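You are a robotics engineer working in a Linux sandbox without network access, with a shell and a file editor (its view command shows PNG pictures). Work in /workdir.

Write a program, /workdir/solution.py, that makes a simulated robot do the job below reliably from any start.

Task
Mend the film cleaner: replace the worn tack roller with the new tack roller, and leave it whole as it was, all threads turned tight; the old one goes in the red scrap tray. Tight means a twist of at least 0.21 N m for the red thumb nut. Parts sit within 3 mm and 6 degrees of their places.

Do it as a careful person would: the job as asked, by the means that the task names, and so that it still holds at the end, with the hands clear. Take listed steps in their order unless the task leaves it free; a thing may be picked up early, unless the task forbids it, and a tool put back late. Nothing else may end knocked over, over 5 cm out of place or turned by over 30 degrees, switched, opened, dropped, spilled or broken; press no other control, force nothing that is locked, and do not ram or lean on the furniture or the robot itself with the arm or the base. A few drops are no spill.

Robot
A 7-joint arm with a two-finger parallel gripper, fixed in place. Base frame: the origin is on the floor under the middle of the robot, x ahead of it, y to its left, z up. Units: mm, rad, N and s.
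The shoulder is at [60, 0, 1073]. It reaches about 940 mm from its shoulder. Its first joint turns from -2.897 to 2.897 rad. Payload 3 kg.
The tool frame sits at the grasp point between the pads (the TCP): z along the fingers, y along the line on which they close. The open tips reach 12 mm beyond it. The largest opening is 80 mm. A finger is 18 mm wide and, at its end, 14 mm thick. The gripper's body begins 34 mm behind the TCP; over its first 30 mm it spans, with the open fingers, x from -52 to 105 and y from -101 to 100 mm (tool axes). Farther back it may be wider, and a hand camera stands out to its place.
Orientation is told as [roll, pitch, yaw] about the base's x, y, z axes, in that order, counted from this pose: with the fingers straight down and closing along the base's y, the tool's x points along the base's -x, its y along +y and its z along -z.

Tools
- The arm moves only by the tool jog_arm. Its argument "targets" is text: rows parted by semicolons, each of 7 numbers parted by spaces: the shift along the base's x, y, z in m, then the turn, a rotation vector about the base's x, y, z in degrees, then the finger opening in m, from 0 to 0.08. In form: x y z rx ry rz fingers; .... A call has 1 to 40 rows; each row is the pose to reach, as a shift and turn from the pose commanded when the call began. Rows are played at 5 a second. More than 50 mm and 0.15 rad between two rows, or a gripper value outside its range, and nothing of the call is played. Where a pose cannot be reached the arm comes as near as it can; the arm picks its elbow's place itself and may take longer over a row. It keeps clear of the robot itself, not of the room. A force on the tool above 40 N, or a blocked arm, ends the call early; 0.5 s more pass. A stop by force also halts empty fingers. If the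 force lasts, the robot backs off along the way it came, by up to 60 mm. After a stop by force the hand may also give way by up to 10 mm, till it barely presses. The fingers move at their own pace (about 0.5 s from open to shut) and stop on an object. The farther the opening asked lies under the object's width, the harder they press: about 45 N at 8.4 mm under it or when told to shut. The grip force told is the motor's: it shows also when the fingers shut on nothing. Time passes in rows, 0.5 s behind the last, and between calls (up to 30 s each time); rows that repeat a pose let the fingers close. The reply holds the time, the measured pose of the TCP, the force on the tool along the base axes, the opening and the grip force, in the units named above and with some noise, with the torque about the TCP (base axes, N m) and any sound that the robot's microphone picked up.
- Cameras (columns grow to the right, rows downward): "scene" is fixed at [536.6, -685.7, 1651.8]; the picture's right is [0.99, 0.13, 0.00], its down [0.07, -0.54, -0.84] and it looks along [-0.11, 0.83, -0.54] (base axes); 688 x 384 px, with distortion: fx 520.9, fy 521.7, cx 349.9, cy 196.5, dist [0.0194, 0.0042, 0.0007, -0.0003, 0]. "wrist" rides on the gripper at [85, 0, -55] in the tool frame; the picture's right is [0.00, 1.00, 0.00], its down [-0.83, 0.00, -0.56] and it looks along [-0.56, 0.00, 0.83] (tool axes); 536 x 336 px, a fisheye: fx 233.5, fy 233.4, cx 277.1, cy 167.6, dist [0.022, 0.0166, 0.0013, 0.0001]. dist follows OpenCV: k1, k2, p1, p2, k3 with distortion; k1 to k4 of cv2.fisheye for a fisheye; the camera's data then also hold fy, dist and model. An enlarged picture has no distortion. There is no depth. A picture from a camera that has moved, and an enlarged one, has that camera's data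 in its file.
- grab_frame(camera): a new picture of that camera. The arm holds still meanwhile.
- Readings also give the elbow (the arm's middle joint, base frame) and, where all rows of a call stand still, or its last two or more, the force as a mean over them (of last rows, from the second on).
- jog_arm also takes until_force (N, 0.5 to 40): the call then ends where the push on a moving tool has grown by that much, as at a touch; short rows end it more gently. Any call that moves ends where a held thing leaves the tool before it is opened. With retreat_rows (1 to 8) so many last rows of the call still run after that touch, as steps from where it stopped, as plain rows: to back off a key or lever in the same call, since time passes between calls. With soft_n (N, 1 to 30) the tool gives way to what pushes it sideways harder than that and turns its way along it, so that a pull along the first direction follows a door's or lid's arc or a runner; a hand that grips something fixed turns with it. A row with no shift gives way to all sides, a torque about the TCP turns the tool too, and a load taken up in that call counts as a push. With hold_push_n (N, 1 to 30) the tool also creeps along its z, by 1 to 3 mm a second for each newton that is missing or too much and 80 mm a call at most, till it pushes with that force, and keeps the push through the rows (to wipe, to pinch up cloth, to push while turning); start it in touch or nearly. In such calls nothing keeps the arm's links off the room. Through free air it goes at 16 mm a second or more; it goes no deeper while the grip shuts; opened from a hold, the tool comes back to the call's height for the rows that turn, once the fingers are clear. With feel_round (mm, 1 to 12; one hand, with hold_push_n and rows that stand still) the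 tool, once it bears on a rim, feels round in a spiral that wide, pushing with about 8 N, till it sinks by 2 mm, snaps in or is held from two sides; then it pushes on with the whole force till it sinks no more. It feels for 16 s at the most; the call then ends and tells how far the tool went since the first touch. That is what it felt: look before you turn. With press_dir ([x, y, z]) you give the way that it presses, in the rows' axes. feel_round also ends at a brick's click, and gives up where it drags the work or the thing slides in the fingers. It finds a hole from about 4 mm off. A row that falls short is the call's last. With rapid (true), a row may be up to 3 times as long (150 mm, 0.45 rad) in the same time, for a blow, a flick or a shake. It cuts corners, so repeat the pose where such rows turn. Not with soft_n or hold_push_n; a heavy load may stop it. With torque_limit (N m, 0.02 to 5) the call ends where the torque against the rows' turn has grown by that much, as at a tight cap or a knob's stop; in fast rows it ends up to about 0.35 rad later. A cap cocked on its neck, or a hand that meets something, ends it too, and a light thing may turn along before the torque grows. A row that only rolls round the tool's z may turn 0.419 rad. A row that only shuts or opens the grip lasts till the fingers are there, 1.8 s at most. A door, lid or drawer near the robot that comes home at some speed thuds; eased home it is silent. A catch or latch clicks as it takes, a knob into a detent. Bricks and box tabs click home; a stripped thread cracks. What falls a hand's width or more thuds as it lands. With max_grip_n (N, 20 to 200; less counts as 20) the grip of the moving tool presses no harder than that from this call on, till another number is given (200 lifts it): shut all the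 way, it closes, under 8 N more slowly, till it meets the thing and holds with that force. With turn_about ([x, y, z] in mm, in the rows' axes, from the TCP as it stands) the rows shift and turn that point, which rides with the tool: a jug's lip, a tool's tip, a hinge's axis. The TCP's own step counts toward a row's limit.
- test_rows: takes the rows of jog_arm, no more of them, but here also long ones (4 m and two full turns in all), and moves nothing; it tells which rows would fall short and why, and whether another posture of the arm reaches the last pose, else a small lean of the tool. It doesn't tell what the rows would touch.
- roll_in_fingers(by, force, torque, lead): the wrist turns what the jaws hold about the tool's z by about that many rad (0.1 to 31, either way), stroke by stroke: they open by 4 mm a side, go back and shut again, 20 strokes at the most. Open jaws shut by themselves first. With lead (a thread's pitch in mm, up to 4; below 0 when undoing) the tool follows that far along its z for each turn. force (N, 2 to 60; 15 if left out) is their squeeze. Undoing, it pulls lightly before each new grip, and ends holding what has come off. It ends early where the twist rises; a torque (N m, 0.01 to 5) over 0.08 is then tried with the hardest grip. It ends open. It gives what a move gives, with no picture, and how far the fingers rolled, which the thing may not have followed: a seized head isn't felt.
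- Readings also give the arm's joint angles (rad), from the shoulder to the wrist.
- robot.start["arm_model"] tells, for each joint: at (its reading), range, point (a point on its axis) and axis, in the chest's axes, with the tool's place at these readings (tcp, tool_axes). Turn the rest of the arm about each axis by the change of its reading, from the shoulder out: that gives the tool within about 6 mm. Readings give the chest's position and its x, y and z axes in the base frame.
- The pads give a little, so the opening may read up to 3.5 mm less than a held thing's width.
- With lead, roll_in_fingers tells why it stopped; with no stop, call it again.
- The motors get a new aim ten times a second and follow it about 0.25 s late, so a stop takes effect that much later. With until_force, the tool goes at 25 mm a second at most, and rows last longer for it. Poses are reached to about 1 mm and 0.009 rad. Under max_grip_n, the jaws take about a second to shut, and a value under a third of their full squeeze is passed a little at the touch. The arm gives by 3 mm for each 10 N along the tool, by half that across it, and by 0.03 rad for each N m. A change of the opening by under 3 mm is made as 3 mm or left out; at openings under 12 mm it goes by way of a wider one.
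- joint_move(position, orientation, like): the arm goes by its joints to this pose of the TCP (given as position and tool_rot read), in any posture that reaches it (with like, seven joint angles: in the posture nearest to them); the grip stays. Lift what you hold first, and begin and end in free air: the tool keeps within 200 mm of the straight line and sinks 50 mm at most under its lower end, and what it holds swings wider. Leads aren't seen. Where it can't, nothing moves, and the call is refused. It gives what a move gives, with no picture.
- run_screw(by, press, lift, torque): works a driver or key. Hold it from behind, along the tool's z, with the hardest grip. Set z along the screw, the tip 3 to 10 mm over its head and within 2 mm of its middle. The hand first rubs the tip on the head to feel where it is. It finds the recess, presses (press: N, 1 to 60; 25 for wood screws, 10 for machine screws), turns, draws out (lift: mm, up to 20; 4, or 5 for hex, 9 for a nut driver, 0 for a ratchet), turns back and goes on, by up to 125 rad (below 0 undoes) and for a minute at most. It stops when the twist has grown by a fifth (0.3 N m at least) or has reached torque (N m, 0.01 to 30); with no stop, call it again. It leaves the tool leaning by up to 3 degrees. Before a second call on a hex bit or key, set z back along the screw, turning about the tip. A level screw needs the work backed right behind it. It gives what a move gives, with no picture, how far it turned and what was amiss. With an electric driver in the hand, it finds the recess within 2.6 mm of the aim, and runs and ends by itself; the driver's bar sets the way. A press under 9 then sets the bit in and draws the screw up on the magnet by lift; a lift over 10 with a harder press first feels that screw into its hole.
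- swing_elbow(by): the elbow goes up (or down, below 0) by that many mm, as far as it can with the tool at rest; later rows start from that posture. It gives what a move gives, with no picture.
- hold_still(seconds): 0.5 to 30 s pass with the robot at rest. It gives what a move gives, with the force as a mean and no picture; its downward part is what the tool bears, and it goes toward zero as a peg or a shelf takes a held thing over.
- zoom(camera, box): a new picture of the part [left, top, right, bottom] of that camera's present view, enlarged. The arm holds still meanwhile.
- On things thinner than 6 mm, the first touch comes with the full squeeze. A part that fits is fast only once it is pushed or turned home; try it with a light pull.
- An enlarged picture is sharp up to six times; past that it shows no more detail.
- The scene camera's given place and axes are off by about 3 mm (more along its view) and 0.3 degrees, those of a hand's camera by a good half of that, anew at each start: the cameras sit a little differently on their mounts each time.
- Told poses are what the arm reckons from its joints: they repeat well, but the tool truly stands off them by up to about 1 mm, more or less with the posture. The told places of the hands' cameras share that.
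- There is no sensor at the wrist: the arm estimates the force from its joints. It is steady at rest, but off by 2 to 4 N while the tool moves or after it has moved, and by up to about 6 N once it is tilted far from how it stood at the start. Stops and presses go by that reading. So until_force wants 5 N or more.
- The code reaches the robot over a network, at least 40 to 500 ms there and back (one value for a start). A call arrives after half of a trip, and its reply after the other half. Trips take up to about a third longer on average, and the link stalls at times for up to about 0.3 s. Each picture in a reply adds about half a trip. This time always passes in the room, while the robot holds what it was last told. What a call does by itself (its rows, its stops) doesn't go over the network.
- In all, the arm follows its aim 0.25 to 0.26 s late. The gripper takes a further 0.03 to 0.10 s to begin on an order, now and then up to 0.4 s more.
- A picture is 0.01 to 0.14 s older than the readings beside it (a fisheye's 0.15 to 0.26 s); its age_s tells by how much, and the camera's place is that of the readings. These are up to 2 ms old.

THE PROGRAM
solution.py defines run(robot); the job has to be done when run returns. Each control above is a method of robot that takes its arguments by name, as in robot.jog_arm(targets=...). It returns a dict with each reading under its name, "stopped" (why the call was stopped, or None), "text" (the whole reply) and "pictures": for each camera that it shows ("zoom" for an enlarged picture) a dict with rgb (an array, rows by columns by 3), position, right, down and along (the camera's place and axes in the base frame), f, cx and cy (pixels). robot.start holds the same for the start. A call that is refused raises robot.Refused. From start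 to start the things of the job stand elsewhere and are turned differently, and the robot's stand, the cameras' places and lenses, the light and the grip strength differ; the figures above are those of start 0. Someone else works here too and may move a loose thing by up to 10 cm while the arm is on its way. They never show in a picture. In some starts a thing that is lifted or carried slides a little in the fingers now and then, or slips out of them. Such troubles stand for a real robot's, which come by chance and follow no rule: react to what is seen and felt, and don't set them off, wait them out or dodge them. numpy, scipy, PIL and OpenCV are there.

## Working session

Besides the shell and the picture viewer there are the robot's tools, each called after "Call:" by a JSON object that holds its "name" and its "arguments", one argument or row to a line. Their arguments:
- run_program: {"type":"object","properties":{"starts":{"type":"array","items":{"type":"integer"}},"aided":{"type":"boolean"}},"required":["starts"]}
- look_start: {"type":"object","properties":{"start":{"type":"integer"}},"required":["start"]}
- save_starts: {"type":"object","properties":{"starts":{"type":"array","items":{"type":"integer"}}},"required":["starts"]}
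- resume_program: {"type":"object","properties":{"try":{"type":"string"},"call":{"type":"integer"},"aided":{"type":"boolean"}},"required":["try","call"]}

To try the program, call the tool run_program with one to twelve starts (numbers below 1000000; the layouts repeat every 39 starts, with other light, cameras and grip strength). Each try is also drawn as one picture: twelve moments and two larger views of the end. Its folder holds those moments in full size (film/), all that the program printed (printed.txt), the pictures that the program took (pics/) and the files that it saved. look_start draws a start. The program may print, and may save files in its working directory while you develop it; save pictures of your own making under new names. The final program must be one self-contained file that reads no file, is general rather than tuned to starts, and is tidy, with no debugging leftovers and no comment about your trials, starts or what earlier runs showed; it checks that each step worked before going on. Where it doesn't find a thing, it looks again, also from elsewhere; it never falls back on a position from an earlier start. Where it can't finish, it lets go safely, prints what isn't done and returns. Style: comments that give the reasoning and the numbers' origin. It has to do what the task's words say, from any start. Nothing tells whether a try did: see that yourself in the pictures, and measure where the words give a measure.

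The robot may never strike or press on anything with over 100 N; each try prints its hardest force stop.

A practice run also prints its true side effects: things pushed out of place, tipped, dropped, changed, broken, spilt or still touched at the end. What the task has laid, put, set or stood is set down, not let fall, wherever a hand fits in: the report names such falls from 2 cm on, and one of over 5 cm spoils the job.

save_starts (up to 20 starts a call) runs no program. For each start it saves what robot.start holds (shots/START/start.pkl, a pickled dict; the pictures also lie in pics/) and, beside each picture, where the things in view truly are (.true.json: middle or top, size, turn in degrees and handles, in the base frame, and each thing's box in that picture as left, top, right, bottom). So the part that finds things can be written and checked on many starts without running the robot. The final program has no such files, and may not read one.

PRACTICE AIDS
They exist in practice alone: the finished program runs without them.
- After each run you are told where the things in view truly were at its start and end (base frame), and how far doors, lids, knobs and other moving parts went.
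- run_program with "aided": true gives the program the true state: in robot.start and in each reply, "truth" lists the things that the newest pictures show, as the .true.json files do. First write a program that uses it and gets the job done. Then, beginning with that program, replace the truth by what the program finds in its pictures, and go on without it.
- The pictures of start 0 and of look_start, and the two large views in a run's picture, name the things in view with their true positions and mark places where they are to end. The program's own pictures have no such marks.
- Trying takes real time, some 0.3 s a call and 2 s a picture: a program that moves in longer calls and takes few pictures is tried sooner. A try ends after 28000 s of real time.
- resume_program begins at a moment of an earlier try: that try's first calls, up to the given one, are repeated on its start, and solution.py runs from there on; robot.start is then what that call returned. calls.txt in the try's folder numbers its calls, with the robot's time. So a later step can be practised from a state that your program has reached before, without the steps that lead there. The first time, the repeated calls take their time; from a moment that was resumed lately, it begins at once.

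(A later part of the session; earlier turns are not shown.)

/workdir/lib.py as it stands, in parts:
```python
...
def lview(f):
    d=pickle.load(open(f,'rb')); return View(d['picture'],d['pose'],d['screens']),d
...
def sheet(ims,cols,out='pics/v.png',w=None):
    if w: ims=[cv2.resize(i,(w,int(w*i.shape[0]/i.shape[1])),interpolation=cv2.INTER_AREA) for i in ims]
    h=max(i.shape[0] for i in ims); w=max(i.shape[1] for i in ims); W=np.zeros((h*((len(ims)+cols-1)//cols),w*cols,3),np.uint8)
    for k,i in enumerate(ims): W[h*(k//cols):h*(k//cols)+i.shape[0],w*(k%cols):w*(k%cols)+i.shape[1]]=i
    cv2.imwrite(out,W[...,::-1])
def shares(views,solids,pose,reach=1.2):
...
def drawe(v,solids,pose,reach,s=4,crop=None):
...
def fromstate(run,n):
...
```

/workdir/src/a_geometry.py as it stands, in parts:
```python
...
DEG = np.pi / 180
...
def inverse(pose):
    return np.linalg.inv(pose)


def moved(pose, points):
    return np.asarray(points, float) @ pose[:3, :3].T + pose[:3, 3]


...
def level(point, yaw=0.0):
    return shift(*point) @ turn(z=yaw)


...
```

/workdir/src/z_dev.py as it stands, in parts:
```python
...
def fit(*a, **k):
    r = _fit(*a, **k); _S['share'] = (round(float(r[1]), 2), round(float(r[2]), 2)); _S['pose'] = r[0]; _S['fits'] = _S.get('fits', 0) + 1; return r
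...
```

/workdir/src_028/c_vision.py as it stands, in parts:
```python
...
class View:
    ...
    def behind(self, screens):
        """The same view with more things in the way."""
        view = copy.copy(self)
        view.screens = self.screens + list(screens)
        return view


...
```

```bash
cd /workdir && cat src/c_vision.py src/z_dev.py lib.py res.sh
```

```text
# ======================================================================================
# Seeing
# ======================================================================================

# The hand camera's told seat on the tool; the program measures how far it is off.
MOUNT = np.array([[0, -0.8269, -0.5624, 85], [1, 0, 0, 0], [0, -0.5624, 0.8269, -55], [0, 0, 0, 1.0]])
# Mixes of red, green and blue that are higher on a part than beside it. They are linear,
# so blur does not shift an edge. Red is weighted to be 0 on the yellow bar.
HUES = {"red": (1, -1.3, 0), "not red": (-1, 1.3, 0), "yellow": (0, 1, -1), "blue": (-1, 0, 1),
        "dark": (-0.5, -0.5, -0.5)}


class View:
    """A picture, its camera's pose, and boxes (pose, low, high) that hide things in it."""

    def __init__(self, picture, pose=None, screens=()):
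        self.picture, self.pose, self.screens = picture, pose, list(screens)
        if pose is None:
            self.pose = shift(*picture["position"])
            self.pose[:3, :3] = np.array([picture[name] for name in ("right", "down", "along")]).T
        # The palest third of a picture is table, walls and robot: that is taken for white.
        rgb = picture["rgb"].astype(np.float32)
        pale = rgb.min(axis=-1)
        self.colour = rgb / (np.median(rgb[pale >= np.percentile(pale, 70)], axis=0) + 1)

    def project(self, points):
        """Pixels of points, by OpenCV's lens models; -1 where they are not in the picture."""
        p = self.picture
        x, y, z = np.moveaxis(moved(inverse(self.pose), points), -1, 0)
        if p["model"] == "fisheye":
            across = np.hypot(x, y) + 1e-9
            angle = np.arctan2(across, z)
            scale = angle * np.polyval([*p["dist"][::-1], 1], angle ** 2) / across
            x, y, good = x * scale, y * scale, angle < 62 * DEG  # farther out it is black
        else:
            x, y = x / np.maximum(z, 1), y / np.maximum(z, 1)
            k1, k2, p1, p2, k3 = p["dist"]
            r2 = np.minimum(x * x + y * y, 2)
            scale, good = np.polyval([k3, k2, k1, 1], r2), (z > 1) & (r2 < 2)
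            x, y = (x * scale + 2 * p1 * x * y + p2 * (r2 + 2 * x * x),
                    y * scale + 2 * p2 * x * y + p1 * (r2 + 2 * y * y))
        # cx and cy count from a pixel's corner, OpenCV counts from its middle.
        pixels = np.stack([p["f"] * x + p["cx"], p["fy"] * y + p["cy"]], axis=-1) - 0.5
        good &= ((pixels >= 0) & (pixels <= np.subtract(self.colour.shape[1::-1], 1))).all(axis=-1)
        return np.where(good[..., None], pixels, -1).astype(np.float32)

    def rays(self, pixels):
        """The directions (base frame) in which pixels look."""
        p = self.picture
        lens = np.array([[p["f"], 0, p["cx"]], [0, p["fy"], p["cy"]], [0, 0, 1]])
        undistort = cv2.fisheye.undistortPoints if p["model"] == "fisheye" else cv2.undistortPoints
        flat = undistort(pixels[:, None] + 0.5, lens, np.array(p["dist"], float))[:, 0]
        return unit(np.c_[flat, np.ones(len(flat))] @ self.pose[:3, :3].T)

    def sample(self, grid):
        """Colours at a grid of points, and which of the points are in plain sight."""
        pixels = self.project(grid)
        seen = pixels[..., 0] >= 0
        for pose, low, high in self.screens:
            back = inverse(pose)
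            seen[seen] = ~box_between(moved(back, place(self.pose)), moved(back, grid[seen]), low, high)
        return cv2.remap(self.colour, pixels, None, cv2.INTER_LINEAR), seen

    def behind(self, screens):
        """The same view with more things in the way."""
        view = copy.copy(self)
        view.screens = self.screens + list(screens)
        return view


def outline(solid, eye, count=72):
    """Points on a solid's outline as seen from the eye, with the ways along it and outward."""
    middle = solid.middle
    rays = unit(solid.corners - eye)
    ahead = unit(rays[np.argmax(solid.corners[:, 0])] + rays[np.argmin(solid.corners[:, 0])] + unit(middle - eye))
    flat = rays @ np.linalg.svd(ahead[None])[2][1:].T / np.maximum(rays @ ahead, 0.02)[:, None]
    ring = solid.corners[ConvexHull(flat, qhull_options="QJ").vertices]
    sides = np.roll(ring, -1, axis=0) - ring
    # Long sides get fewer points than their due, so that a part's short ends have their say.
    lengths = np.linalg.norm(sides, axis=1)
    lengths = np.minimum(lengths, np.sqrt(40 * lengths))
    ends = np.cumsum(lengths)
    at = (np.arange(count) + 0.5) / count * ends[-1]
    i = np.searchsorted(ends, at)
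    points = ring[i] + sides[i] * (1 - (ends[i] - at) / lengths[i])[:, None]
    outward = unit(np.cross(sides[i], points - eye))
    outward *= np.sign(np.sum(outward * (points - middle), axis=1))[:, None]
    return points, unit(sides[i]), outward


def find_edges(view, solids, pose, reach):
    """Looks for each solid's outline up to `reach` mm (3 px at least) beside where it should be.

    Gives for each solid: how many outline points are in sight, those at which an edge was
    found, the normals of the planes through the camera in which these edges lie, and the
    width of a pixel there.
    """
    eye = moved(inverse(pose), place(view.pose))
    steps = np.linspace(-1, 1, 41)
    found = []
    for solid in solids:
        points, along, outward = outline(solid, eye)
        pixel = np.linalg.norm(points - eye, axis=1) / view.picture["f"]
        span = np.maximum(reach, 3 * pixel)
        lines = points[:, None] + outward[:, None] * np.outer(span, steps)[..., None]
        colour, seen = view.sample(moved(pose, lines))
        clear = seen[:, 12:29].all(axis=1)
        for other in solids:
            if other is not solid and not other.hole:
                clear &= ~box_between(eye, points, *other.cover)
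        clear &= clear.mean() > 0.2  # scraps of a mostly hidden outline only catch wrong edges
        # The slope is smoothed over about a pixel and scaled to the height of the step.
        blur = max(1.0, 16 * np.median(pixel / span))
        slope = ndimage.gaussian_filter1d(colour, blur, axis=1, order=1, mode="nearest") * blur * 2.5
        if solid.hue == "any":
            fall = np.linalg.norm(slope, axis=-1)
        else:
            fall = slope @ HUES[solid.hue] * (1 if solid.hole else -1)
        fall *= ndimage.minimum_filter1d(seen, 2 * int(2 * blur) + 1, axis=1)
        before, here, after = fall[:, :-2], fall[:, 1:-1], fall[:, 2:]
        peaks = here * (here >= np.maximum(before, after)) * (np.minimum(before, after) > 0)
        best = np.arange(len(points)), np.argmax(np.minimum(peaks, 0.3) * np.exp(-steps[1:-1] ** 2), axis=1)
        good = clear & (peaks[best] > 0.035)  # above the grain
        between = (before - after)[best] / np.minimum(before - 2 * here + after, -1e-9)[best] / 2
        offset = span * (steps[1:-1][best[1]] + between / 20)
        normals = unit(np.cross(along, points + outward * offset[:, None] - eye))
        normals = normals @ (inverse(view.pose) @ pose)[:3, :3].T
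        found.append((clear.sum(), points[good], normals[good], pixel[good]))
    return found


# What a fit gives: the pose, the share of the outline that was found (for the worst solid, and
# for all solids and holes together), and the correction to the camera's seat.
Match = collections.namedtuple("Match", "pose share overall fix")


def fit(views, solids, pose, spread, reaches=(8, 4, 2, 1.2), mount_spread=(0,) * 6):
    """Moves a part's pose until its outline lies on the edges in the pictures.

    `spread` tells how far each of the six freedoms (the part's axes) may be off; with
    `mount_spread` the camera's seat on the hand is fitted too.
    """
    spread = np.r_[spread, mount_spread]
    free = spread > 0

    def state(values):
        step = np.zeros(12)
        step[free] = values * spread[free]
        return pose @ nudge(step[:6]), nudge(step[6:])

    def misses(values, edges):
        """Distances from the edges, in units of their noise: 0.2 mm and a third of a pixel."""
        part, fix = state(values)
        to_cameras = [inverse(view.pose @ fix) @ part for view in views]
        return [[np.sum(moved(to_camera, points) * normals, axis=1) / np.hypot(0.2, 0.35 * pixel)
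                 for _, points, normals, pixel in found] for to_camera, found in zip(to_cameras, edges)]

    def residuals(values, edges, scale):
        """Far misses count less (Cauchy). Neighbouring points err alike, so the spread counts thrice."""
        miss = np.concatenate([*itertools.chain(*misses(values, edges))]) / scale
        return np.r_[np.sign(miss) * scale * np.sqrt(np.log1p(miss ** 2)), np.sqrt(3) * values]

    values = np.zeros(free.sum())
    for reach in reaches:
        part, fix = state(values)
        edges = []
        for view in map(copy.copy, views):
            view.pose = view.pose @ fix
            edges.append(find_edges(view, solids, part, reach))
        values = least_squares(residuals, values, args=(edges, reach), method="lm", max_nfev=150).x
    hits = np.sum([[np.sum(np.abs(miss) < 3) for miss in row] for row in misses(values, edges)], axis=0)
    tried = np.sum([[entry[0] for entry in found] for found in edges], axis=0)
    shares = [hit / n for hit, n, solid in zip(hits, tried, solids) if n and not solid.hole]
    part, fix = state(values)
    return Match(part, min(shares, default=0.0), hits.sum() / max(tried.sum(), 1), fix)


def best_match(matches, good):
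    """The first match with a good share, or else the best one. Later ones are not worked out."""
    best = Match(None, 0.0, 0.0, None)
    for match in matches:
        if match.share > best.share:
            best = match
        if best.share > good:
            break
    return best


def ramp(value, none, full):
    return np.clip((value - none) / (full - none), 0, 1)


def colour_maps(colour):
    """How much each pixel is of each colour, from 0 to 1. Shares of the sum are proof against shade."""
    r, g, b = np.moveaxis(colour, -1, 0)
    total = r + g + b + 0.1
    maps = {"red": ramp((r - np.maximum(g, b)) / total, 0.12, 0.22),
            "yellow": ramp((np.minimum(r, g) - b) / total, 0.14, 0.22),
            "blue": ramp((b - r) / total, 0.2, 0.32)}
    # The light is uneven, so dark and white are what stands out within 17 pixels or cells.
    plain, window = 1 - np.maximum.reduce(list(maps.values())), np.ones((17, 17), np.uint8)
    maps["dark"] = plain * ramp(total / cv2.morphologyEx(total, cv2.MORPH_CLOSE, window), 0.85, 0.6)
    maps["white"] = plain * ramp(total / cv2.morphologyEx(total, cv2.MORPH_OPEN, window), 1.1, 1.3)
    # The worn roller is as grey as the table, but has brown and blue patches.
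    tint = (b - r) / total
    patches = cv2.blur(np.abs(tint - cv2.medianBlur(tint, 5)), (5, 5))
    maps["mottled"] = cv2.erode(plain, window[:3, :3]) * ramp(patches, 0.003, 0.009)
    return maps


def find_machine(view, shoulder):
    """The machine's pose from one picture, or None.

    Each yellow patch is tried as the bar, whose length gives its distance. The bars drawn on
    the instruction card are small, so they come out far beyond the arm's reach.
    """
    yellow = (colour_maps(view.colour)["yellow"] > 0.5).astype(np.uint8)
    _, labels, stats, _ = cv2.connectedComponentsWithStats(yellow)
    best, best_share = None, 0.5
    for label in 1 + np.argsort(-stats[1:, cv2.CC_STAT_AREA])[:8]:
        rays = view.rays(np.argwhere(labels == label)[:, ::-1])
        if len(rays) < 40 or rays[:, 2].max() > -0.1:
            continue
        flat = rays / -rays[:, 2:]
        way = np.linalg.svd(flat - flat.mean(axis=0), full_matrices=False)[2][0]
        first, last = np.percentile(flat @ way, (1, 99))
        middle = flat.mean(axis=0) + way * ((first + last) / 2 - flat.mean(axis=0) @ way)
        middle = place(view.pose) + middle * 250 / (last - first)
        if np.linalg.norm(middle - shoulder) > 1100:
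            continue
        way *= np.sign(np.cross(way, middle - shoulder)[2])
        guess = level(middle - UP * BAR_SEAT, np.arctan2(way[1], way[0]))
        match = fit([view], MACHINE_TOP, guess, (60, 60, 60, 0, 0, 0.1), (14, 10, 6, 3, 2))
        if match.share > best_share:
            best, best_share = match.pose, match.share
    return best


CELL = 3.0  # of all maps of the table


def cells(middle, half):
    spans = (np.arange(m - h, m + h, CELL) for m, h in zip(middle, half))
    return np.stack(np.meshgrid(*spans, indexing="ij"), axis=-1)


class TopView:
    """Pictures laid onto a level plane of the machine's frame. The table's colour is made 1."""

    def __init__(self, views, frame, grid, height):
        self.frame, self.grid, self.height = frame, grid, height
        points = moved(frame, np.dstack([grid, np.full(grid.shape[:2], height)]))
        self.colours, weights = [], []
        for view in views:
            colour, seen = view.sample(points)
            # Steep sight counts most: there things hide the least of the table.
            weight = seen * unit(place(view.pose) - points)[..., 2] ** 8
            # Each picture has its own exposure. Most of the grey under the camera is table.
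            grey = (weight > 0.1 * weight.max()) & (np.ptp(colour, axis=-1) < 0.25 * colour.mean(axis=-1))
            self.colours.append(colour / (np.median(colour[grey], axis=0) if grey.any() else 1))
            weights.append(weight)
        self.seen = np.sum(weights, axis=0) > 1e-5
        self.weights = (weights / (np.sum(weights, axis=0) + 1e-12)).astype(np.float32)

    def bare(self):
        """How much each cell shows the table's own colour, shaded or not, and no edge."""
        votes = 0
        for colour, weight in zip(self.colours, self.weights):
            ratio = np.log(cv2.GaussianBlur(colour, (0, 0), 1) + 0.02)
            light = ratio.mean(axis=-1)
            even = (np.ptp(ratio, axis=-1) < 0.13) & (np.hypot(*np.gradient(light)) < 0.03)
            votes = votes + weight * (even & (light > -0.5) & (light < 0.3))
        return votes

    def candidates(self, part, allowed):
        """Poses in the allowed cells at which the part's marks stand out, the best first."""
        blend = np.einsum("vxy,vxyc->xyc", self.weights, self.colours)
        maps = colour_maps(np.where(self.seen[..., None], blend, 1).astype(np.float32))
        # A part that is half hidden rather goes on out of sight than over bare table.
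        # Blur makes the score peak where a mark lies in the middle of its patch.
        maps = {name: cv2.GaussianBlur(np.where(self.seen, values, 0.25), (0, 0), 1.5) for name, values in maps.items()}
        count = int((np.hypot(*part.half[:2]) + 25) / CELL)
        x, y = np.mgrid[-count:count + 1, -count:count + 1] * CELL
        yaws = [0.0] if part.kind == "nut" else np.arange(0, 180, 5) * DEG
        scores = []
        for yaw in yaws:
            along, across, marks = x * np.cos(yaw) + y * np.sin(yaw), y * np.cos(yaw) - x * np.sin(yaw), []
            for colour, at, length, width in part.marks:
                out = np.maximum(np.abs(along - at) - length, np.abs(across) - width)
                inside, around = out <= 0, (out > 10) & (out < 22)
                kernel = inside / inside.sum() - around / around.sum()
                marks.append(cv2.filter2D(maps[colour], -1, kernel, borderType=cv2.BORDER_CONSTANT))
            scores.append((np.min(marks, axis=0) + np.mean(marks, axis=0)) / 2)
        score, which = np.max(scores, axis=0) * allowed, np.argmax(scores, axis=0)
        for _ in range(4):
            cell = np.unravel_index(np.argmax(score), score.shape)
            if score[cell] < 0.25:
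                return
            yield self.frame @ level((*self.grid[cell], self.height), yaws[which[cell]])
            score[np.linalg.norm(self.grid - self.grid[cell], axis=-1) < 25] = 0




# ---- dev wrapper
import pickle, time, traceback, os
np.set_printoptions(precision=2, suppress=True, linewidth=200)
_log = open('log.txt', 'a'); _S = dict(n=0, pic=0, job=None, truth={}, depth=0)
def L(*a):
    j = _S['job']; t = j.arm.reply['t'] if j else 0
    _log.write(f"{t:7.1f} #{_S['n']} " + ' ' * _S['depth'] + ' '.join(str(x) for x in a) + '\n'); _log.flush()
def uv(p):
    j = _S['job']; m = inverse(j.frame) @ p if j and j.frame is not None else p
    if m[2, 2] < -0.3: m = m @ FINGERS_DOWN @ turn(z=np.pi)
    return '(%.1f %.1f %.1f|r%.1f p%.1f y%.1f)' % (*place(m), *Rotation.from_matrix(m[:3, :3]).as_euler('xyz', degrees=True))
class Spy:
    def __init__(s, robot): s.robot = robot; s.start = robot.start; s.Refused = robot.Refused
    def __getattr__(s, name):
        def call(**k):
            _S['n'] += 1; r = getattr(s.robot, name)(**k)
            for t in r.get('truth') or []:
                if 'centre' in t and (t['name'].split()[0] in ('new', 'worn', 'white', 'yellow', 'red')):
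                    _S['truth'].setdefault(_S['n'], []).append(t)
            extra = [l for l in r['text'].split('\n') if any(w in l for w in ('sound', 'heard', 'out of reach', 'thud'))]
            if r.get('stopped') or extra or name in ('roll_in_fingers', 'swing_elbow'):
                L('>', name, {a: b for a, b in k.items() if a != 'targets'}, (r.get('stopped') or '').replace('the force on the tool changed by as much as was asked','FORCE')[:60].split(';')[0], extra, r.get('force'), r.get('finger_gap'), r.get('fingers rolled', ''), 'z', r.get('position', [0] * 3)[2], 'j3,7', r.get('joint angles', [0] * 7)[2::4], r['text'].split('\n')[0][:100] if name == 'swing_elbow' else '', r.get('t'))
            return r
        return call
def tr(part):
    j = _S['job']; T = _S['truth'].get(max(_S['truth'], default=0), []); key = dict(left='red th', right='red th', bridge='yellow', scrap='red sc').get(part.name.split()[0], part.name.split()[0])
    return ['T(%.0f %.0f %.0f y%.0f t%s)' % (*moved(inverse(j.frame), t['centre']), t['yaw'] - heading(j.frame) / DEG, t.get('tilt')) for t in T if t['name'].startswith(key)] or ''
def wrap(cls, name, after=None):
    f = getattr(cls, name)
    def g(self, *a, **k):
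        if not after: L(name, *[x.name if isinstance(x, Part) else uv(x) if isinstance(x, np.ndarray) and x.shape == (4, 4) else '' for x in a])
        _S['depth'] += 1
        try: r = f(self, *a, **k)
        except Mishap as e: L('!!', name, e); raise
        finally: _S['depth'] -= 1
        if after: L(name, *after(self, r, *a))
        return r
    setattr(cls, name, g)
for n in 'drag pick lift_out park set_down unscrew screw_on tighten scrap put_in line_up search recover get_clear'.split(): wrap(Job, n)
wrap(Job, 'spot', lambda j, r, p, *a: (p.name, r, r and uv(p.pose), _S.get('share'), 'n', _S.pop('fits', 0), tr(p)))
wrap(Job, 'seated', lambda j, r, p, *a: (p.name, r, uv(_S['pose']), _S['share'], tr(p)))
wrap(Job, 'in_tray', lambda j, r, p, *a: (p.name, r, uv(_S['pose']), _S['share'], tr(p)))
wrap(Job, 'inspect', lambda j, r, *a: (uv(j.arm.pose @ j.arm.grasp), _S['share'], 'n', _S.pop('fits', 0), 'hold', np.round(place(inverse(j.arm.grasp)), 1), 'tool', uv(j.arm.pose), tr(j.arm.held)))
wrap(Job, 'close_on', lambda j, r, p, *a: (p.name, j.arm.gap, j.arm.reply['grip_force'], uv(j.arm.pose)))
wrap(Job, 'slide_in', lambda j, r, *a: (r,)); wrap(Job, 'slip_over', lambda j, r, *a: (r,))
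wrap(Job, 'measure_machine', lambda j, r: (place(j.frame), heading(j.frame) / DEG, _S['share'], place(j.arm.mount @ inverse(MOUNT)), tr(j.bar)))
wrap(Arm, 'settle', lambda a, r, t, *x: (uv(a.pose), 'want', uv(t), 'j3', a.reply['joint angles'][2]))
wrap(Bench, 'plan_pick', lambda b, r, *a: (uv(r[0] @ r[1]), r[2]) if r else (r,)); wrap(Bench, 'plan_drag', lambda b, r, *a: (uv(r[0]), place(r[1])))
wrap(Bench, 'plan_scrapping', lambda b, r, *a: (uv(r[0]), uv(r[0] @ r[1])))
wrap(Bench, 'route', lambda b, r, *a: (len(r), '%.0f' % (min(r[0][2, 3], r[-2][2, 3]) - b.frame[2, 3]), uv(r[-1])))
_fit = fit
def fit(*a, **k):
    r = _fit(*a, **k); _S['share'] = (round(float(r[1]), 2), round(float(r[2]), 2)); _S['pose'] = r[0]; _S['fits'] = _S.get('fits', 0) + 1; return r
_look = Arm.look
def look(self):
    v = _look(self); j = _S['job']; n = _S['n']
    pickle.dump(dict(picture=v.picture, pose=v.pose, screens=v.screens, tool=self.pose, frame=j.frame, grasp=self.grasp, held=self.held and self.held.name), open(f'v{n:04d}.pkl', 'wb'))
    return v
Arm.look = look
def dump(j):
    d = dict(frame=j.frame, mount=j.arm.mount, opening=j.arm.opening, held=j.arm.held and j.arm.held.name, grasp=j.arm.grasp, n=_S['n'], shoulder=j.arm.shoulder,
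             parts=[(p.pose, p.seat, p.lost_at, j.seats.get(p)) for p in j.parts], bench={k: v for k, v in vars(j.bench).items() if k in ('clutter', 'open_table', 'floor')})
    pickle.dump(d, open(f"state{_S['n']:04d}.pkl", 'wb'))
_bring = Job.bring
def bring(self, part, put):
    dump(self); L('=====', part.name); return _bring(self, part, put)
Job.bring = bring
_init = Job.__init__
def init(self, robot):
    _init(self, robot); _S['job'] = self
Job.__init__ = init
_run = run
def run(robot):
    t0 = time.time()
    try: _run(Spy(robot))
    finally: L('end; real', int(time.time() - t0), 'cpu', int(time.process_time()))
import glob,pickle,sys,os,re
exec(''.join(open(f).read() for f in sorted(glob.glob('/workdir/src/[a-f]_*.py'))))
np.set_printoptions(precision=2, suppress=True, linewidth=200)
def lview(f):
    d=pickle.load(open(f,'rb')); return View(d['picture'],d['pose'],d['screens']),d
def lstate(run,i=0):
    return pickle.load(open(sorted(glob.glob(run+'/state*.pkl'))[i],'rb'))
def toimg(a):  # grid[u,v] -> picture with v up
    return np.ascontiguousarray(np.swapaxes(a,0,1)[::-1])
def draw(v,solids,pose,s=2,crop=None,col=(0,255,0),im=None):
    if im is None: im=cv2.resize(v.picture['rgb'],None,fx=s,fy=s,interpolation=cv2.INTER_CUBIC)
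    eye=moved(inverse(pose),place(v.pose))
    for so in solids:
        for q in v.project(moved(pose,outline(so,eye)[0])):
            if q[0]>=0: cv2.circle(im,tuple(np.round(((q+.5)*s-.5)*16).astype(int)),12,col,-1,cv2.LINE_AA,4)
    return im if crop is None else im[crop[1]*s:crop[3]*s,crop[0]*s:crop[2]*s]
def sheet(ims,cols,out='pics/v.png',w=None):
    if w: ims=[cv2.resize(i,(w,int(w*i.shape[0]/i.shape[1])),interpolation=cv2.INTER_AREA) for i in ims]
    h=max(i.shape[0] for i in ims); w=max(i.shape[1] for i in ims); W=np.zeros((h*((len(ims)+cols-1)//cols),w*cols,3),np.uint8)
    for k,i in enumerate(ims): W[h*(k//cols):h*(k//cols)+i.shape[0],w*(k%cols):w*(k%cols)+i.shape[1]]=i
    cv2.imwrite(out,W[...,::-1])
def shares(views,solids,pose,reach=1.2):
    out=[]
    for v in views:
        row=[]
        for n,pts,nor,pix in find_edges(v,solids,pose,reach):
            m=np.sum(moved(inverse(v.pose)@pose,pts)*nor,axis=1)/np.hypot(0.2,0.35*pix)
            row.append('%d/%d/%d'%((np.abs(m)<3).sum(),len(m),n))
        out.append(row)
    return out
def drawe(v,solids,pose,reach,s=4,crop=None):
    im=draw(v,solids,pose,s,col=(0,255,255))
    for n,pts,nor,pix in find_edges(v,solids,pose,reach):
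        c=moved(inverse(v.pose)@pose,pts); c=c-nor*np.sum(c*nor,axis=1)[:,None]
        for q in v.project(moved(v.pose,c)):
            if q[0]>=0: cv2.circle(im,tuple(np.round(((q+.5)*s-.5)*16).astype(int)),24,(255,0,255),-1,cv2.LINE_AA,4)
    if crop is None:
        q=v.project(moved(pose,np.vstack([x.corners for x in solids]))); q=q[q[:,0]>=0]
        crop=[max(int(a),0) for a in (*(q.min(0)-12),*(q.max(0)+12))]
    return im[crop[1]*s:crop[3]*s,crop[0]*s:crop[2]*s]
class FakeRobot:
    class Refused(Exception): pass
    def __init__(s,k): s.start=pickle.load(open(f'/workdir/shots/{k%39}/start.pkl','rb'))
def fromstate(run,n):
    d=pickle.load(open(f'{run}/state{n:04d}.pkl','rb')); j=Job(FakeRobot(int(run.split('start')[-1])))
    j.frame = d['frame']; a = j.arm; a.mount = d['mount']; a.opening = d['opening']; a.grasp = d['grasp']; a.shoulder = d['shoulder']
    for p, (pose, seat, lost, s) in zip(j.parts, d['parts']):
        p.pose, p.seat, p.lost_at = pose, seat, lost
        if s is not None: j.seats[p] = s
        if p.name == d['held']: a.held = p
    j.bench = Bench(a, j.frame, j.parts); vars(j.bench).update(d['bench']); return j
#!/bin/bash
# res.sh runs/NNN_startK CALL STEP : build a solution that goes on from a saved state
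python - "$@" <<'P'
import sys,base64,zlib
run,n,step=sys.argv[1],int(sys.argv[2]),int(sys.argv[3])
b=base64.b64encode(zlib.compress(open(f'{run}/state{n:04d}.pkl','rb').read())).decode()
open('xr.py','w').write(f'''
import base64, zlib
def _prep(j):
    d = pickle.loads(zlib.decompress(base64.b64decode("{b}")))
    j.frame = d['frame']; a = j.arm; a.mount = d['mount']; a.opening = d['opening']; a.grasp = d['grasp']; a.shoulder = d['shoulder']; _S['n'] = d['n']
    for p, (pose, seat, lost, s) in zip(j.parts, d['parts']):
        p.pose, p.seat, p.lost_at = pose, seat, lost
        if s is not None: j.seats[p] = s
        if p.name == d['held']: a.held = p
    j.bench = Bench(a, j.frame, j.parts); vars(j.bench).update(d['bench'])
Job.prepare = _prep
_steps = Job.steps
Job.steps = lambda j: _steps(j)[{step}:]
''')
P
shift 3; ./build.sh xr.py "$@"
```

```bash
cd /workdir && grep -n "=====\|scrap" runs/033_start304/log.txt | head -30; ls runs/033_start304/v06[2-5]*; cat > m17.py <<'E'
from lib import *
run='runs/033_start304'
st=sorted(glob.glob(run+'/state*.pkl')); print(st)
n=int(st[-1][-8:-4]); j=fromstate(run,n)
fs=sorted(glob.glob(run+'/v06[2-3]*.pkl'))
ims=[]
for f in fs[:4]:
    v,d=lview(f); print(f,d['held'])
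    pose=j.frame@level((290.5,29.6,15),-0.3*DEG)
    w=v.behind([(d['tool']@d['grasp'],-j.worn.half-2,j.worn.half+2)])
    m=fit([w],j.tray.solids,pose,(2,2,1,0,0,0.01),(3,2)); print(m.share, shares([w],j.tray.solids,pose,3))
    ims.append(drawe(w,j.tray.solids,pose,3,s=2,crop=(0,0,536,336)))
sheet(ims,2,w=900)
E
python m17.py
```

```text
2:   61.8 #37 spot scrap tray True (289.7 28.6 14.4|r-0.3 p0.7 y0.3) (0.97, 0.97) n 8 
4:   61.8 #37 ===== left thumb nut
20:  301.7 #65 ===== right thumb nut
36:  533.3 #84 ===== bridge bar
49:  570.3 #104 ===== white adhesive roll
62:  612.8 #123 ===== worn tack roller
68:  646.7 #136 scrap worn tack roller
71:  654.1 #141  spot scrap tray True (290.6 29.6 14.9|r-0.4 p-0.4 y-0.2) (0.92, 0.92) n 1 
72:  654.1 #141  plan_scrapping (282.5 38.7 30.5|r23.6 p-0.4 y-0.2) (285.6 38.7 30.5|r24.1 p-13.0 y-5.8)
76:  665.3 #149  spot scrap tray True (290.4 29.8 14.7|r-0.4 p-0.4 y-0.3) (0.91, 0.91) n 1 
77:  665.3 #149  plan_scrapping (276.3 39.0 30.5|r23.6 p-0.4 y-0.3) (279.4 39.1 30.3|r24.2 p-13.1 y-5.9)
81:  676.9 #157  spot scrap tray True (290.6 29.9 15.0|r-0.5 p-0.2 y-0.2) (0.92, 0.92) n 1 
82:  676.9 #157  plan_scrapping (276.6 39.1 30.7|r23.5 p-0.2 y-0.2) (279.7 39.3 30.3|r24.1 p-13.1 y-5.8)
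86:  688.5 #165  spot scrap tray True (290.4 29.5 15.2|r-0.7 p-0.4 y-0.3) (0.9, 0.9) n 1 
87:  688.5 #165  plan_scrapping (276.4 38.8 31.2|r23.3 p-0.4 y-0.3) (279.5 38.9 30.9|r23.9 p-13.2 y-5.9)
91:  700.1 #173  spot scrap tray True (289.9 29.8 14.7|r-0.4 p-0.4 y-0.3) (0.9, 0.9) n 1 
92:  700.1 #173  plan_scrapping (281.9 38.9 30.7|r23.6 p-0.4 y-0.3) (285.0 39.1 30.3|r24.2 p-13.2 y-6.0)
96:  711.6 #181  spot scrap tray True (290.4 29.7 14.9|r-0.1 p-0.4 y-0.2) (0.88, 0.88) n 1 
97:  711.6 #181  plan_scrapping (282.3 38.8 30.8|r23.9 p-0.4 y-0.2) (285.4 39.0 30.4|r24.4 p-13.2 y-5.9)
101:  722.9 #189  spot scrap tray True (290.3 29.8 15.1|r-0.5 p-0.4 y-0.2) (0.9, 0.9) n 1 
102:  722.9 #189  plan_scrapping (276.3 39.0 31.0|r23.5 p-0.4 y-0.2) (279.4 39.1 30.7|r24.0 p-13.1 y-5.9)
106:  734.5 #197  spot scrap tray True (290.4 29.8 14.8|r-0.7 p-0.6 y-0.5) (0.9, 0.9) n 1 
107:  734.5 #197  plan_scrapping (276.4 39.1 31.1|r23.3 p-0.6 y-0.5) (279.5 39.2 30.8|r23.8 p-13.3 y-6.0)
109:  740.2 #200  !! scrap the tray does not stay in one place
111:  746.2 #201 scrap worn tack roller
114:  751.6 #206  spot scrap tray True (290.5 30.1 14.8|r-0.5 p-0.5 y-0.4) (0.93, 0.93) n 1 
115:  751.6 #206  plan_scrapping (276.4 39.4 31.0|r23.5 p-0.5 y-0.4) (279.5 39.5 30.7|r24.1 p-13.2 y-6.0)
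119:  763.2 #214  spot scrap tray True (290.2 29.6 15.2|r-0.3 p-0.4 y-0.2) (0.9, 0.9) n 1 
120:  763.2 #214  plan_scrapping (282.2 38.7 31.1|r23.7 p-0.4 y-0.2) (285.2 38.9 30.8|r24.2 p-13.1 y-5.9)
124:  774.6 #222  spot scrap tray True (290.6 29.7 14.8|r-0.6 p-0.4 y-0.3) (0.91, 0.91) n 1 
runs/033_start304/v0620.pkl
runs/033_start304/v0623.pkl
runs/033_start304/v0626.pkl
runs/033_start304/v0628.pkl
runs/033_start304/v0631.pkl
runs/033_start304/v0634.pkl
runs/033_start304/v0636.pkl
runs/033_start304/v0639.pkl
runs/033_start304/v0642.pkl
runs/033_start304/v0644.pkl
runs/033_start304/v0647.pkl
runs/033_start304/v0650.pkl
runs/033_start304/v0652.pkl
runs/033_start304/v0655.pkl
['runs/033_start304/state0037.pkl', 'runs/033_start304/state0065.pkl', 'runs/033_start304/state0084.pkl', 'runs/033_start304/state0104.pkl', 'runs/033_start304/state0123.pkl']
runs/033_start304/v0620.pkl worn tack roller
0.9137931034482759 [['51/57/58']]
runs/033_start304/v0623.pkl worn tack roller
0.0 [['0/0/0']]
runs/033_start304/v0626.pkl worn tack roller
0.9137931034482759 [['53/57/58']]
runs/033_start304/v0628.pkl worn tack roller
0.9137931034482759 [['53/58/58']]
```

View /workdir/pics/v.png

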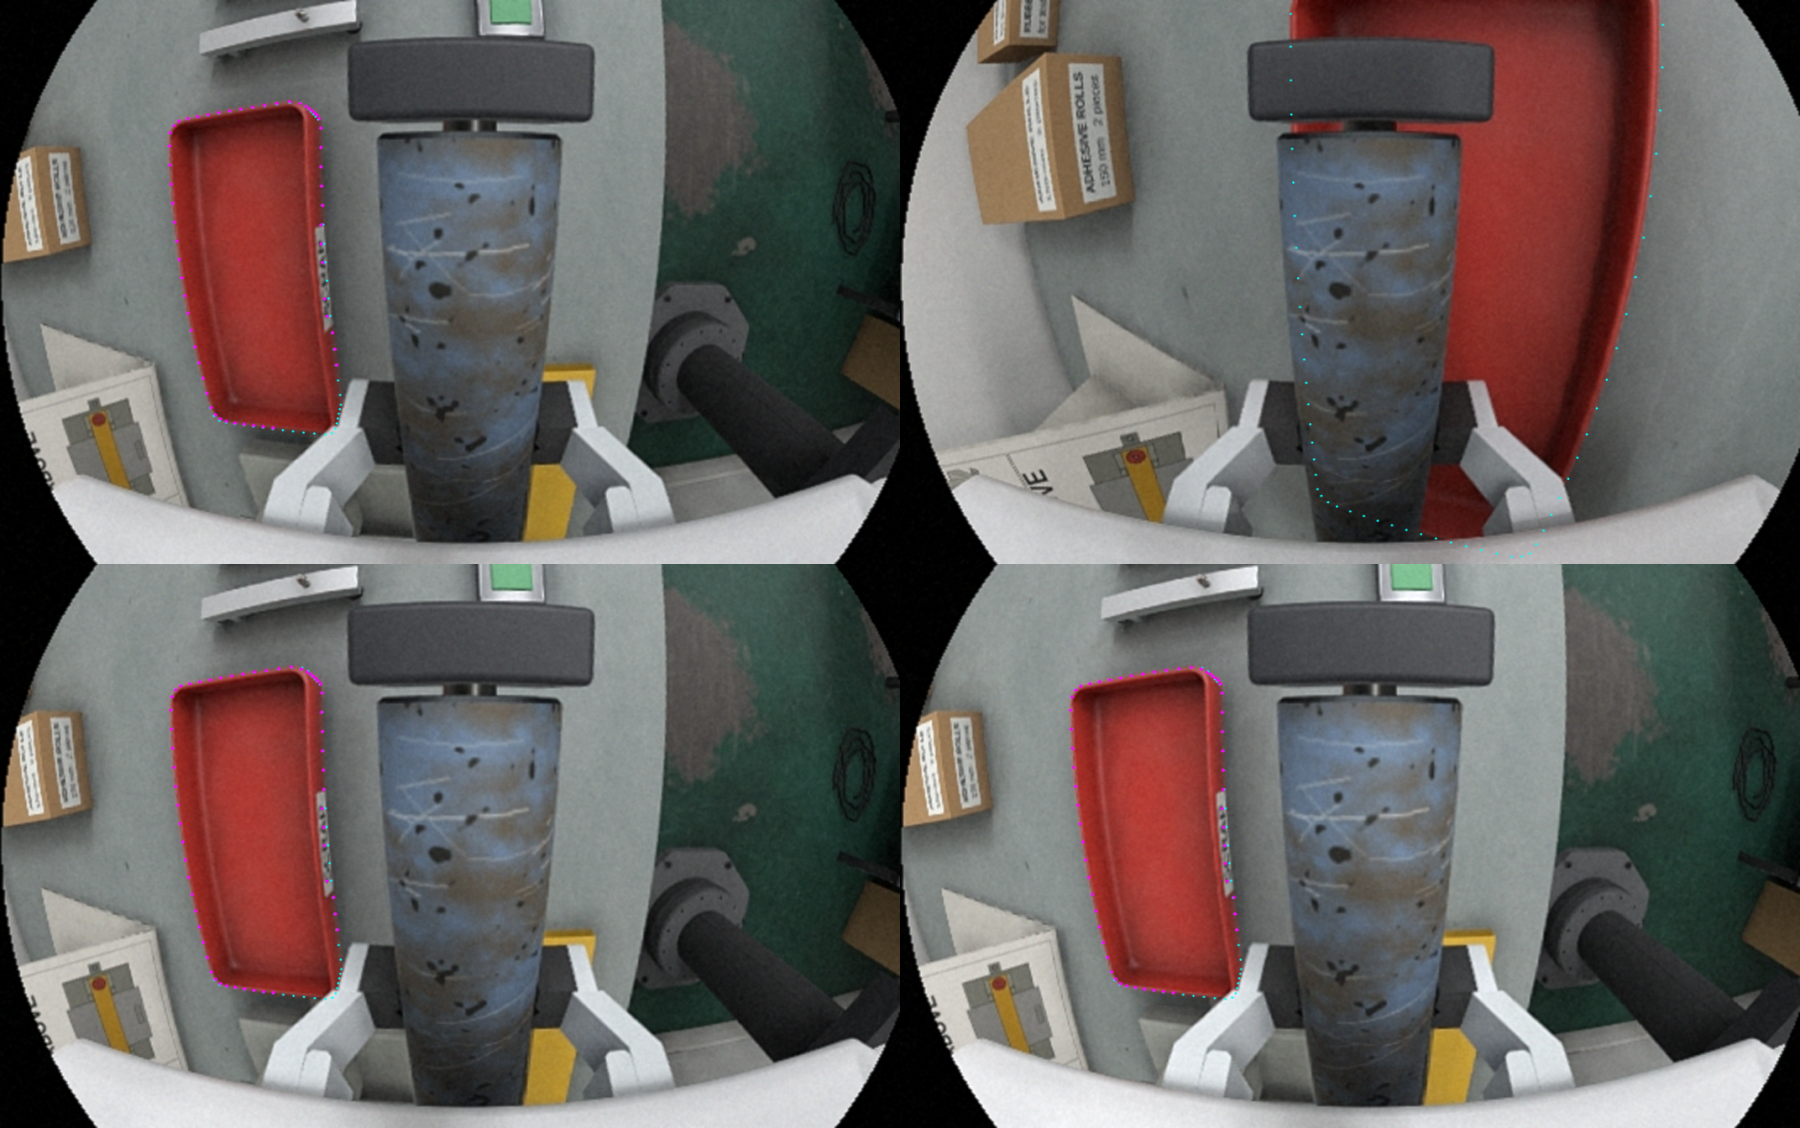

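```bash
cd /workdir && grep -n "new tack\|plan_pick\|plan_drag\|!!" runs/033_start300/log.txt | head -30; ls runs/033_start300 | tail -30 | tr '\n' ' '; cat o3.py
```

```text
3:   68.3 #37 spot new tack roller True (-261.3 7.9 18.0|r0.0 p0.0 y148.3) (0.85, 0.91) n 1 
81:  677.8 #151   plan_pick (330.5 -125.3 18.0|r0.0 p0.0 y-90.2) 55.5
84:  681.4 #154   plan_pick (330.5 -125.3 18.0|r0.0 p0.0 y-90.2) 55.5
98:  722.3 #176 ===== new tack roller
99:  722.3 #176 pick new tack roller (16.6 -778.1 -739.3|r0.0 p-13.0 y44.9)
100:  722.3 #176  plan_pick (-258.7 6.3 18.0|r-0.0 p12.0 y-31.7) 43.5
102:  732.2 #179  spot new tack roller True (-260.4 8.3 18.0|r0.0 p0.0 y148.4) (0.64, 0.82) n 31 
103:  732.2 #179  plan_pick (-218.1 -18.4 22.0|r8.0 p0.0 y-31.6) 43.5
105:  739.4 #182  plan_pick (-218.1 -18.4 22.0|r8.0 p0.0 y-31.6) 43.5
107:  744.1 #185  spot new tack roller False False (0.0, 0.03) n 12 
108:  744.1 #185  search new tack roller
110:  751.0 #188   spot new tack roller True (-271.4 100.7 18.0|r0.0 p0.0 y148.7) (0.83, 0.94) n 2 
111:  751.0 #188  plan_pick None
113:  757.9 #191  spot new tack roller True (-272.5 101.5 18.0|r0.0 p0.0 y148.7) (0.75, 0.8) n 10 
114:  757.9 #191  plan_pick None
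115:  757.9 #191  drag new tack roller
116:  757.9 #191    !! plan_drag the hand has no room at the new tack roller
117:  757.9 #191   !! drag the hand has no room at the new tack roller
118:  757.9 #191  !! pick the hand has no room at the new tack roller
120:  761.6 #192 pick new tack roller (16.6 -778.1 -739.3|r0.0 p-13.0 y44.9)
121:  761.6 #192  plan_pick None
123:  767.4 #195  spot new tack roller True (-272.7 101.3 18.0|r0.0 p0.0 y148.7) (0.79, 0.84) n 10 
124:  767.4 #195  plan_pick None
125:  767.4 #195  drag new tack roller
126:  767.4 #195    !! plan_drag the hand has no room at the new tack roller
127:  767.4 #195   !! drag the hand has no room at the new tack roller
128:  767.4 #195  !! pick the hand has no room at the new tack roller
130:  771.1 #196 pick new tack roller (16.6 -778.1 -739.3|r0.0 p-13.0 y44.9)
131:  771.1 #196  plan_pick None
133:  776.9 #199  spot new tack roller True (-272.5 100.6 18.0|r0.0 p0.0 y148.6) (0.78, 0.82) n 10 
v0075.pkl v0090.pkl v0093.pkl v0100.pkl v0117.pkl v0120.pkl v0127.pkl v0136.pkl v0139.pkl v0141.pkl v0144.pkl v0151.pkl v0154.pkl v0157.pkl v0164.pkl v0166.pkl v0169.pkl v0176.pkl v0179.pkl v0182.pkl v0185.pkl v0188.pkl v0191.pkl v0195.pkl v0199.pkl v0203.pkl v0207.pkl v0211.pkl v0215.pkl v0219.pkl # offline: parts moved at random; can they be picked or dragged?
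from lib import *
import time,collections
rng=np.random.default_rng(int(sys.argv[1])); C=collections.Counter(); gap=float(sys.argv[2])
for run in sys.argv[3:]:
    ns=sorted(int(f[-8:-4]) for f in glob.glob(run+'/state*.pkl'))
    for step,name in ((5,'new'),(6,'white'),(7,'bar'),(8,'nut')):
        if len(ns)<=step: continue
        for t in range(6):
            j=fromstate(run,ns[step]); b=j.bench; p=j.nuts[0] if name=='nut' else getattr(j,name)
            p.pose=raised(p.pose,j.frame[2,3]-p.bottom(p.pose)); T=b.terrain(0,p)
            for _ in range(200):
                a=rng.uniform(0,7); q=shift(*(rng.uniform(45,100)*np.array([np.cos(a),np.sin(a),0])))@p.pose@turn(z=rng.normal()*.04)
                D=b.distance(p,q)
                if not T[D<gap].any() and not b.floor[D<0].any(): break
            else: continue
            p.pose=q; r=b.plan_pick(p,WORK_GRIPS[p.kind])
            if r: C[name,'pick']+=1; continue
            m=inverse(j.frame)@q; t0=time.time()
            try: tool,way=b.plan_drag(p); k='press'
            except Mishap: k='FAIL'
            C[name,k]+=1
            if k=='FAIL' or time.time()-t0>5: print(run[5:],name,place(m)[:2].round(),round(heading(m)/DEG),k,'%.1fs'%(time.time()-t0),'dist %.0f'%np.linalg.norm((place(q)-j.arm.shoulder)[:2]),flush=True)
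print(sorted(C.items()))
```

```bash
cd /workdir && cat > m18.py <<'E'
from lib import *
run='runs/033_start300'
j=fromstate(run,176)
print('shoulder in frame',moved(inverse(j.frame),j.arm.shoulder))
for u,v in((-261,8),(-272.5,101.5)):
    p=j.frame@level((u,v,18),148.7*DEG)
    for x in (-89,-63,0,63,89):
        q=moved(p,(x,0,0)); print(x,moved(inverse(j.frame),q).round(),'h %.0f 3d %.0f'%(np.linalg.norm((q-j.arm.shoulder)[:2]),np.linalg.norm(q-j.arm.shoulder)))
ims=[cv2.resize(lview(f'{run}/v{n:04d}.pkl')[0].picture['rgb'],None,fx=1.6,fy=1.6) for n in (179,185,188,191)]
sheet(ims,2)
E
python m18.py; ls runs/033_start300/*.png runs/033_start300/film | head -30
```

```text
shoulder in frame [  57.13 -737.99  333.8 ]
-89 [-185.  -38.   18.] h 740 3d 805
-63 [-207.  -25.   18.] h 761 3d 824
0 [-261.    8.   18.] h 811 3d 870
63 [-315.   41.   18.] h 863 3d 919
89 [-337.   54.   18.] h 885 3d 940
-89 [-196.   55.   18.] h 833 3d 891
-63 [-219.   69.   18.] h 853 3d 909
0 [-273.  102.   18.] h 902 3d 956
63 [-326.  134.   18.] h 953 3d 1004
89 [-349.  148.   18.] h 974 3d 1024
runs/033_start300/film.png

runs/033_start300/film:
00_0s.png
01_14s.png
02_28s.png
03_45s.png
04_67s.png
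05_222s.png
06_282s.png
07_446s.png
08_551s.png
09_645s.png
10_718s.png
11_833s.png
```

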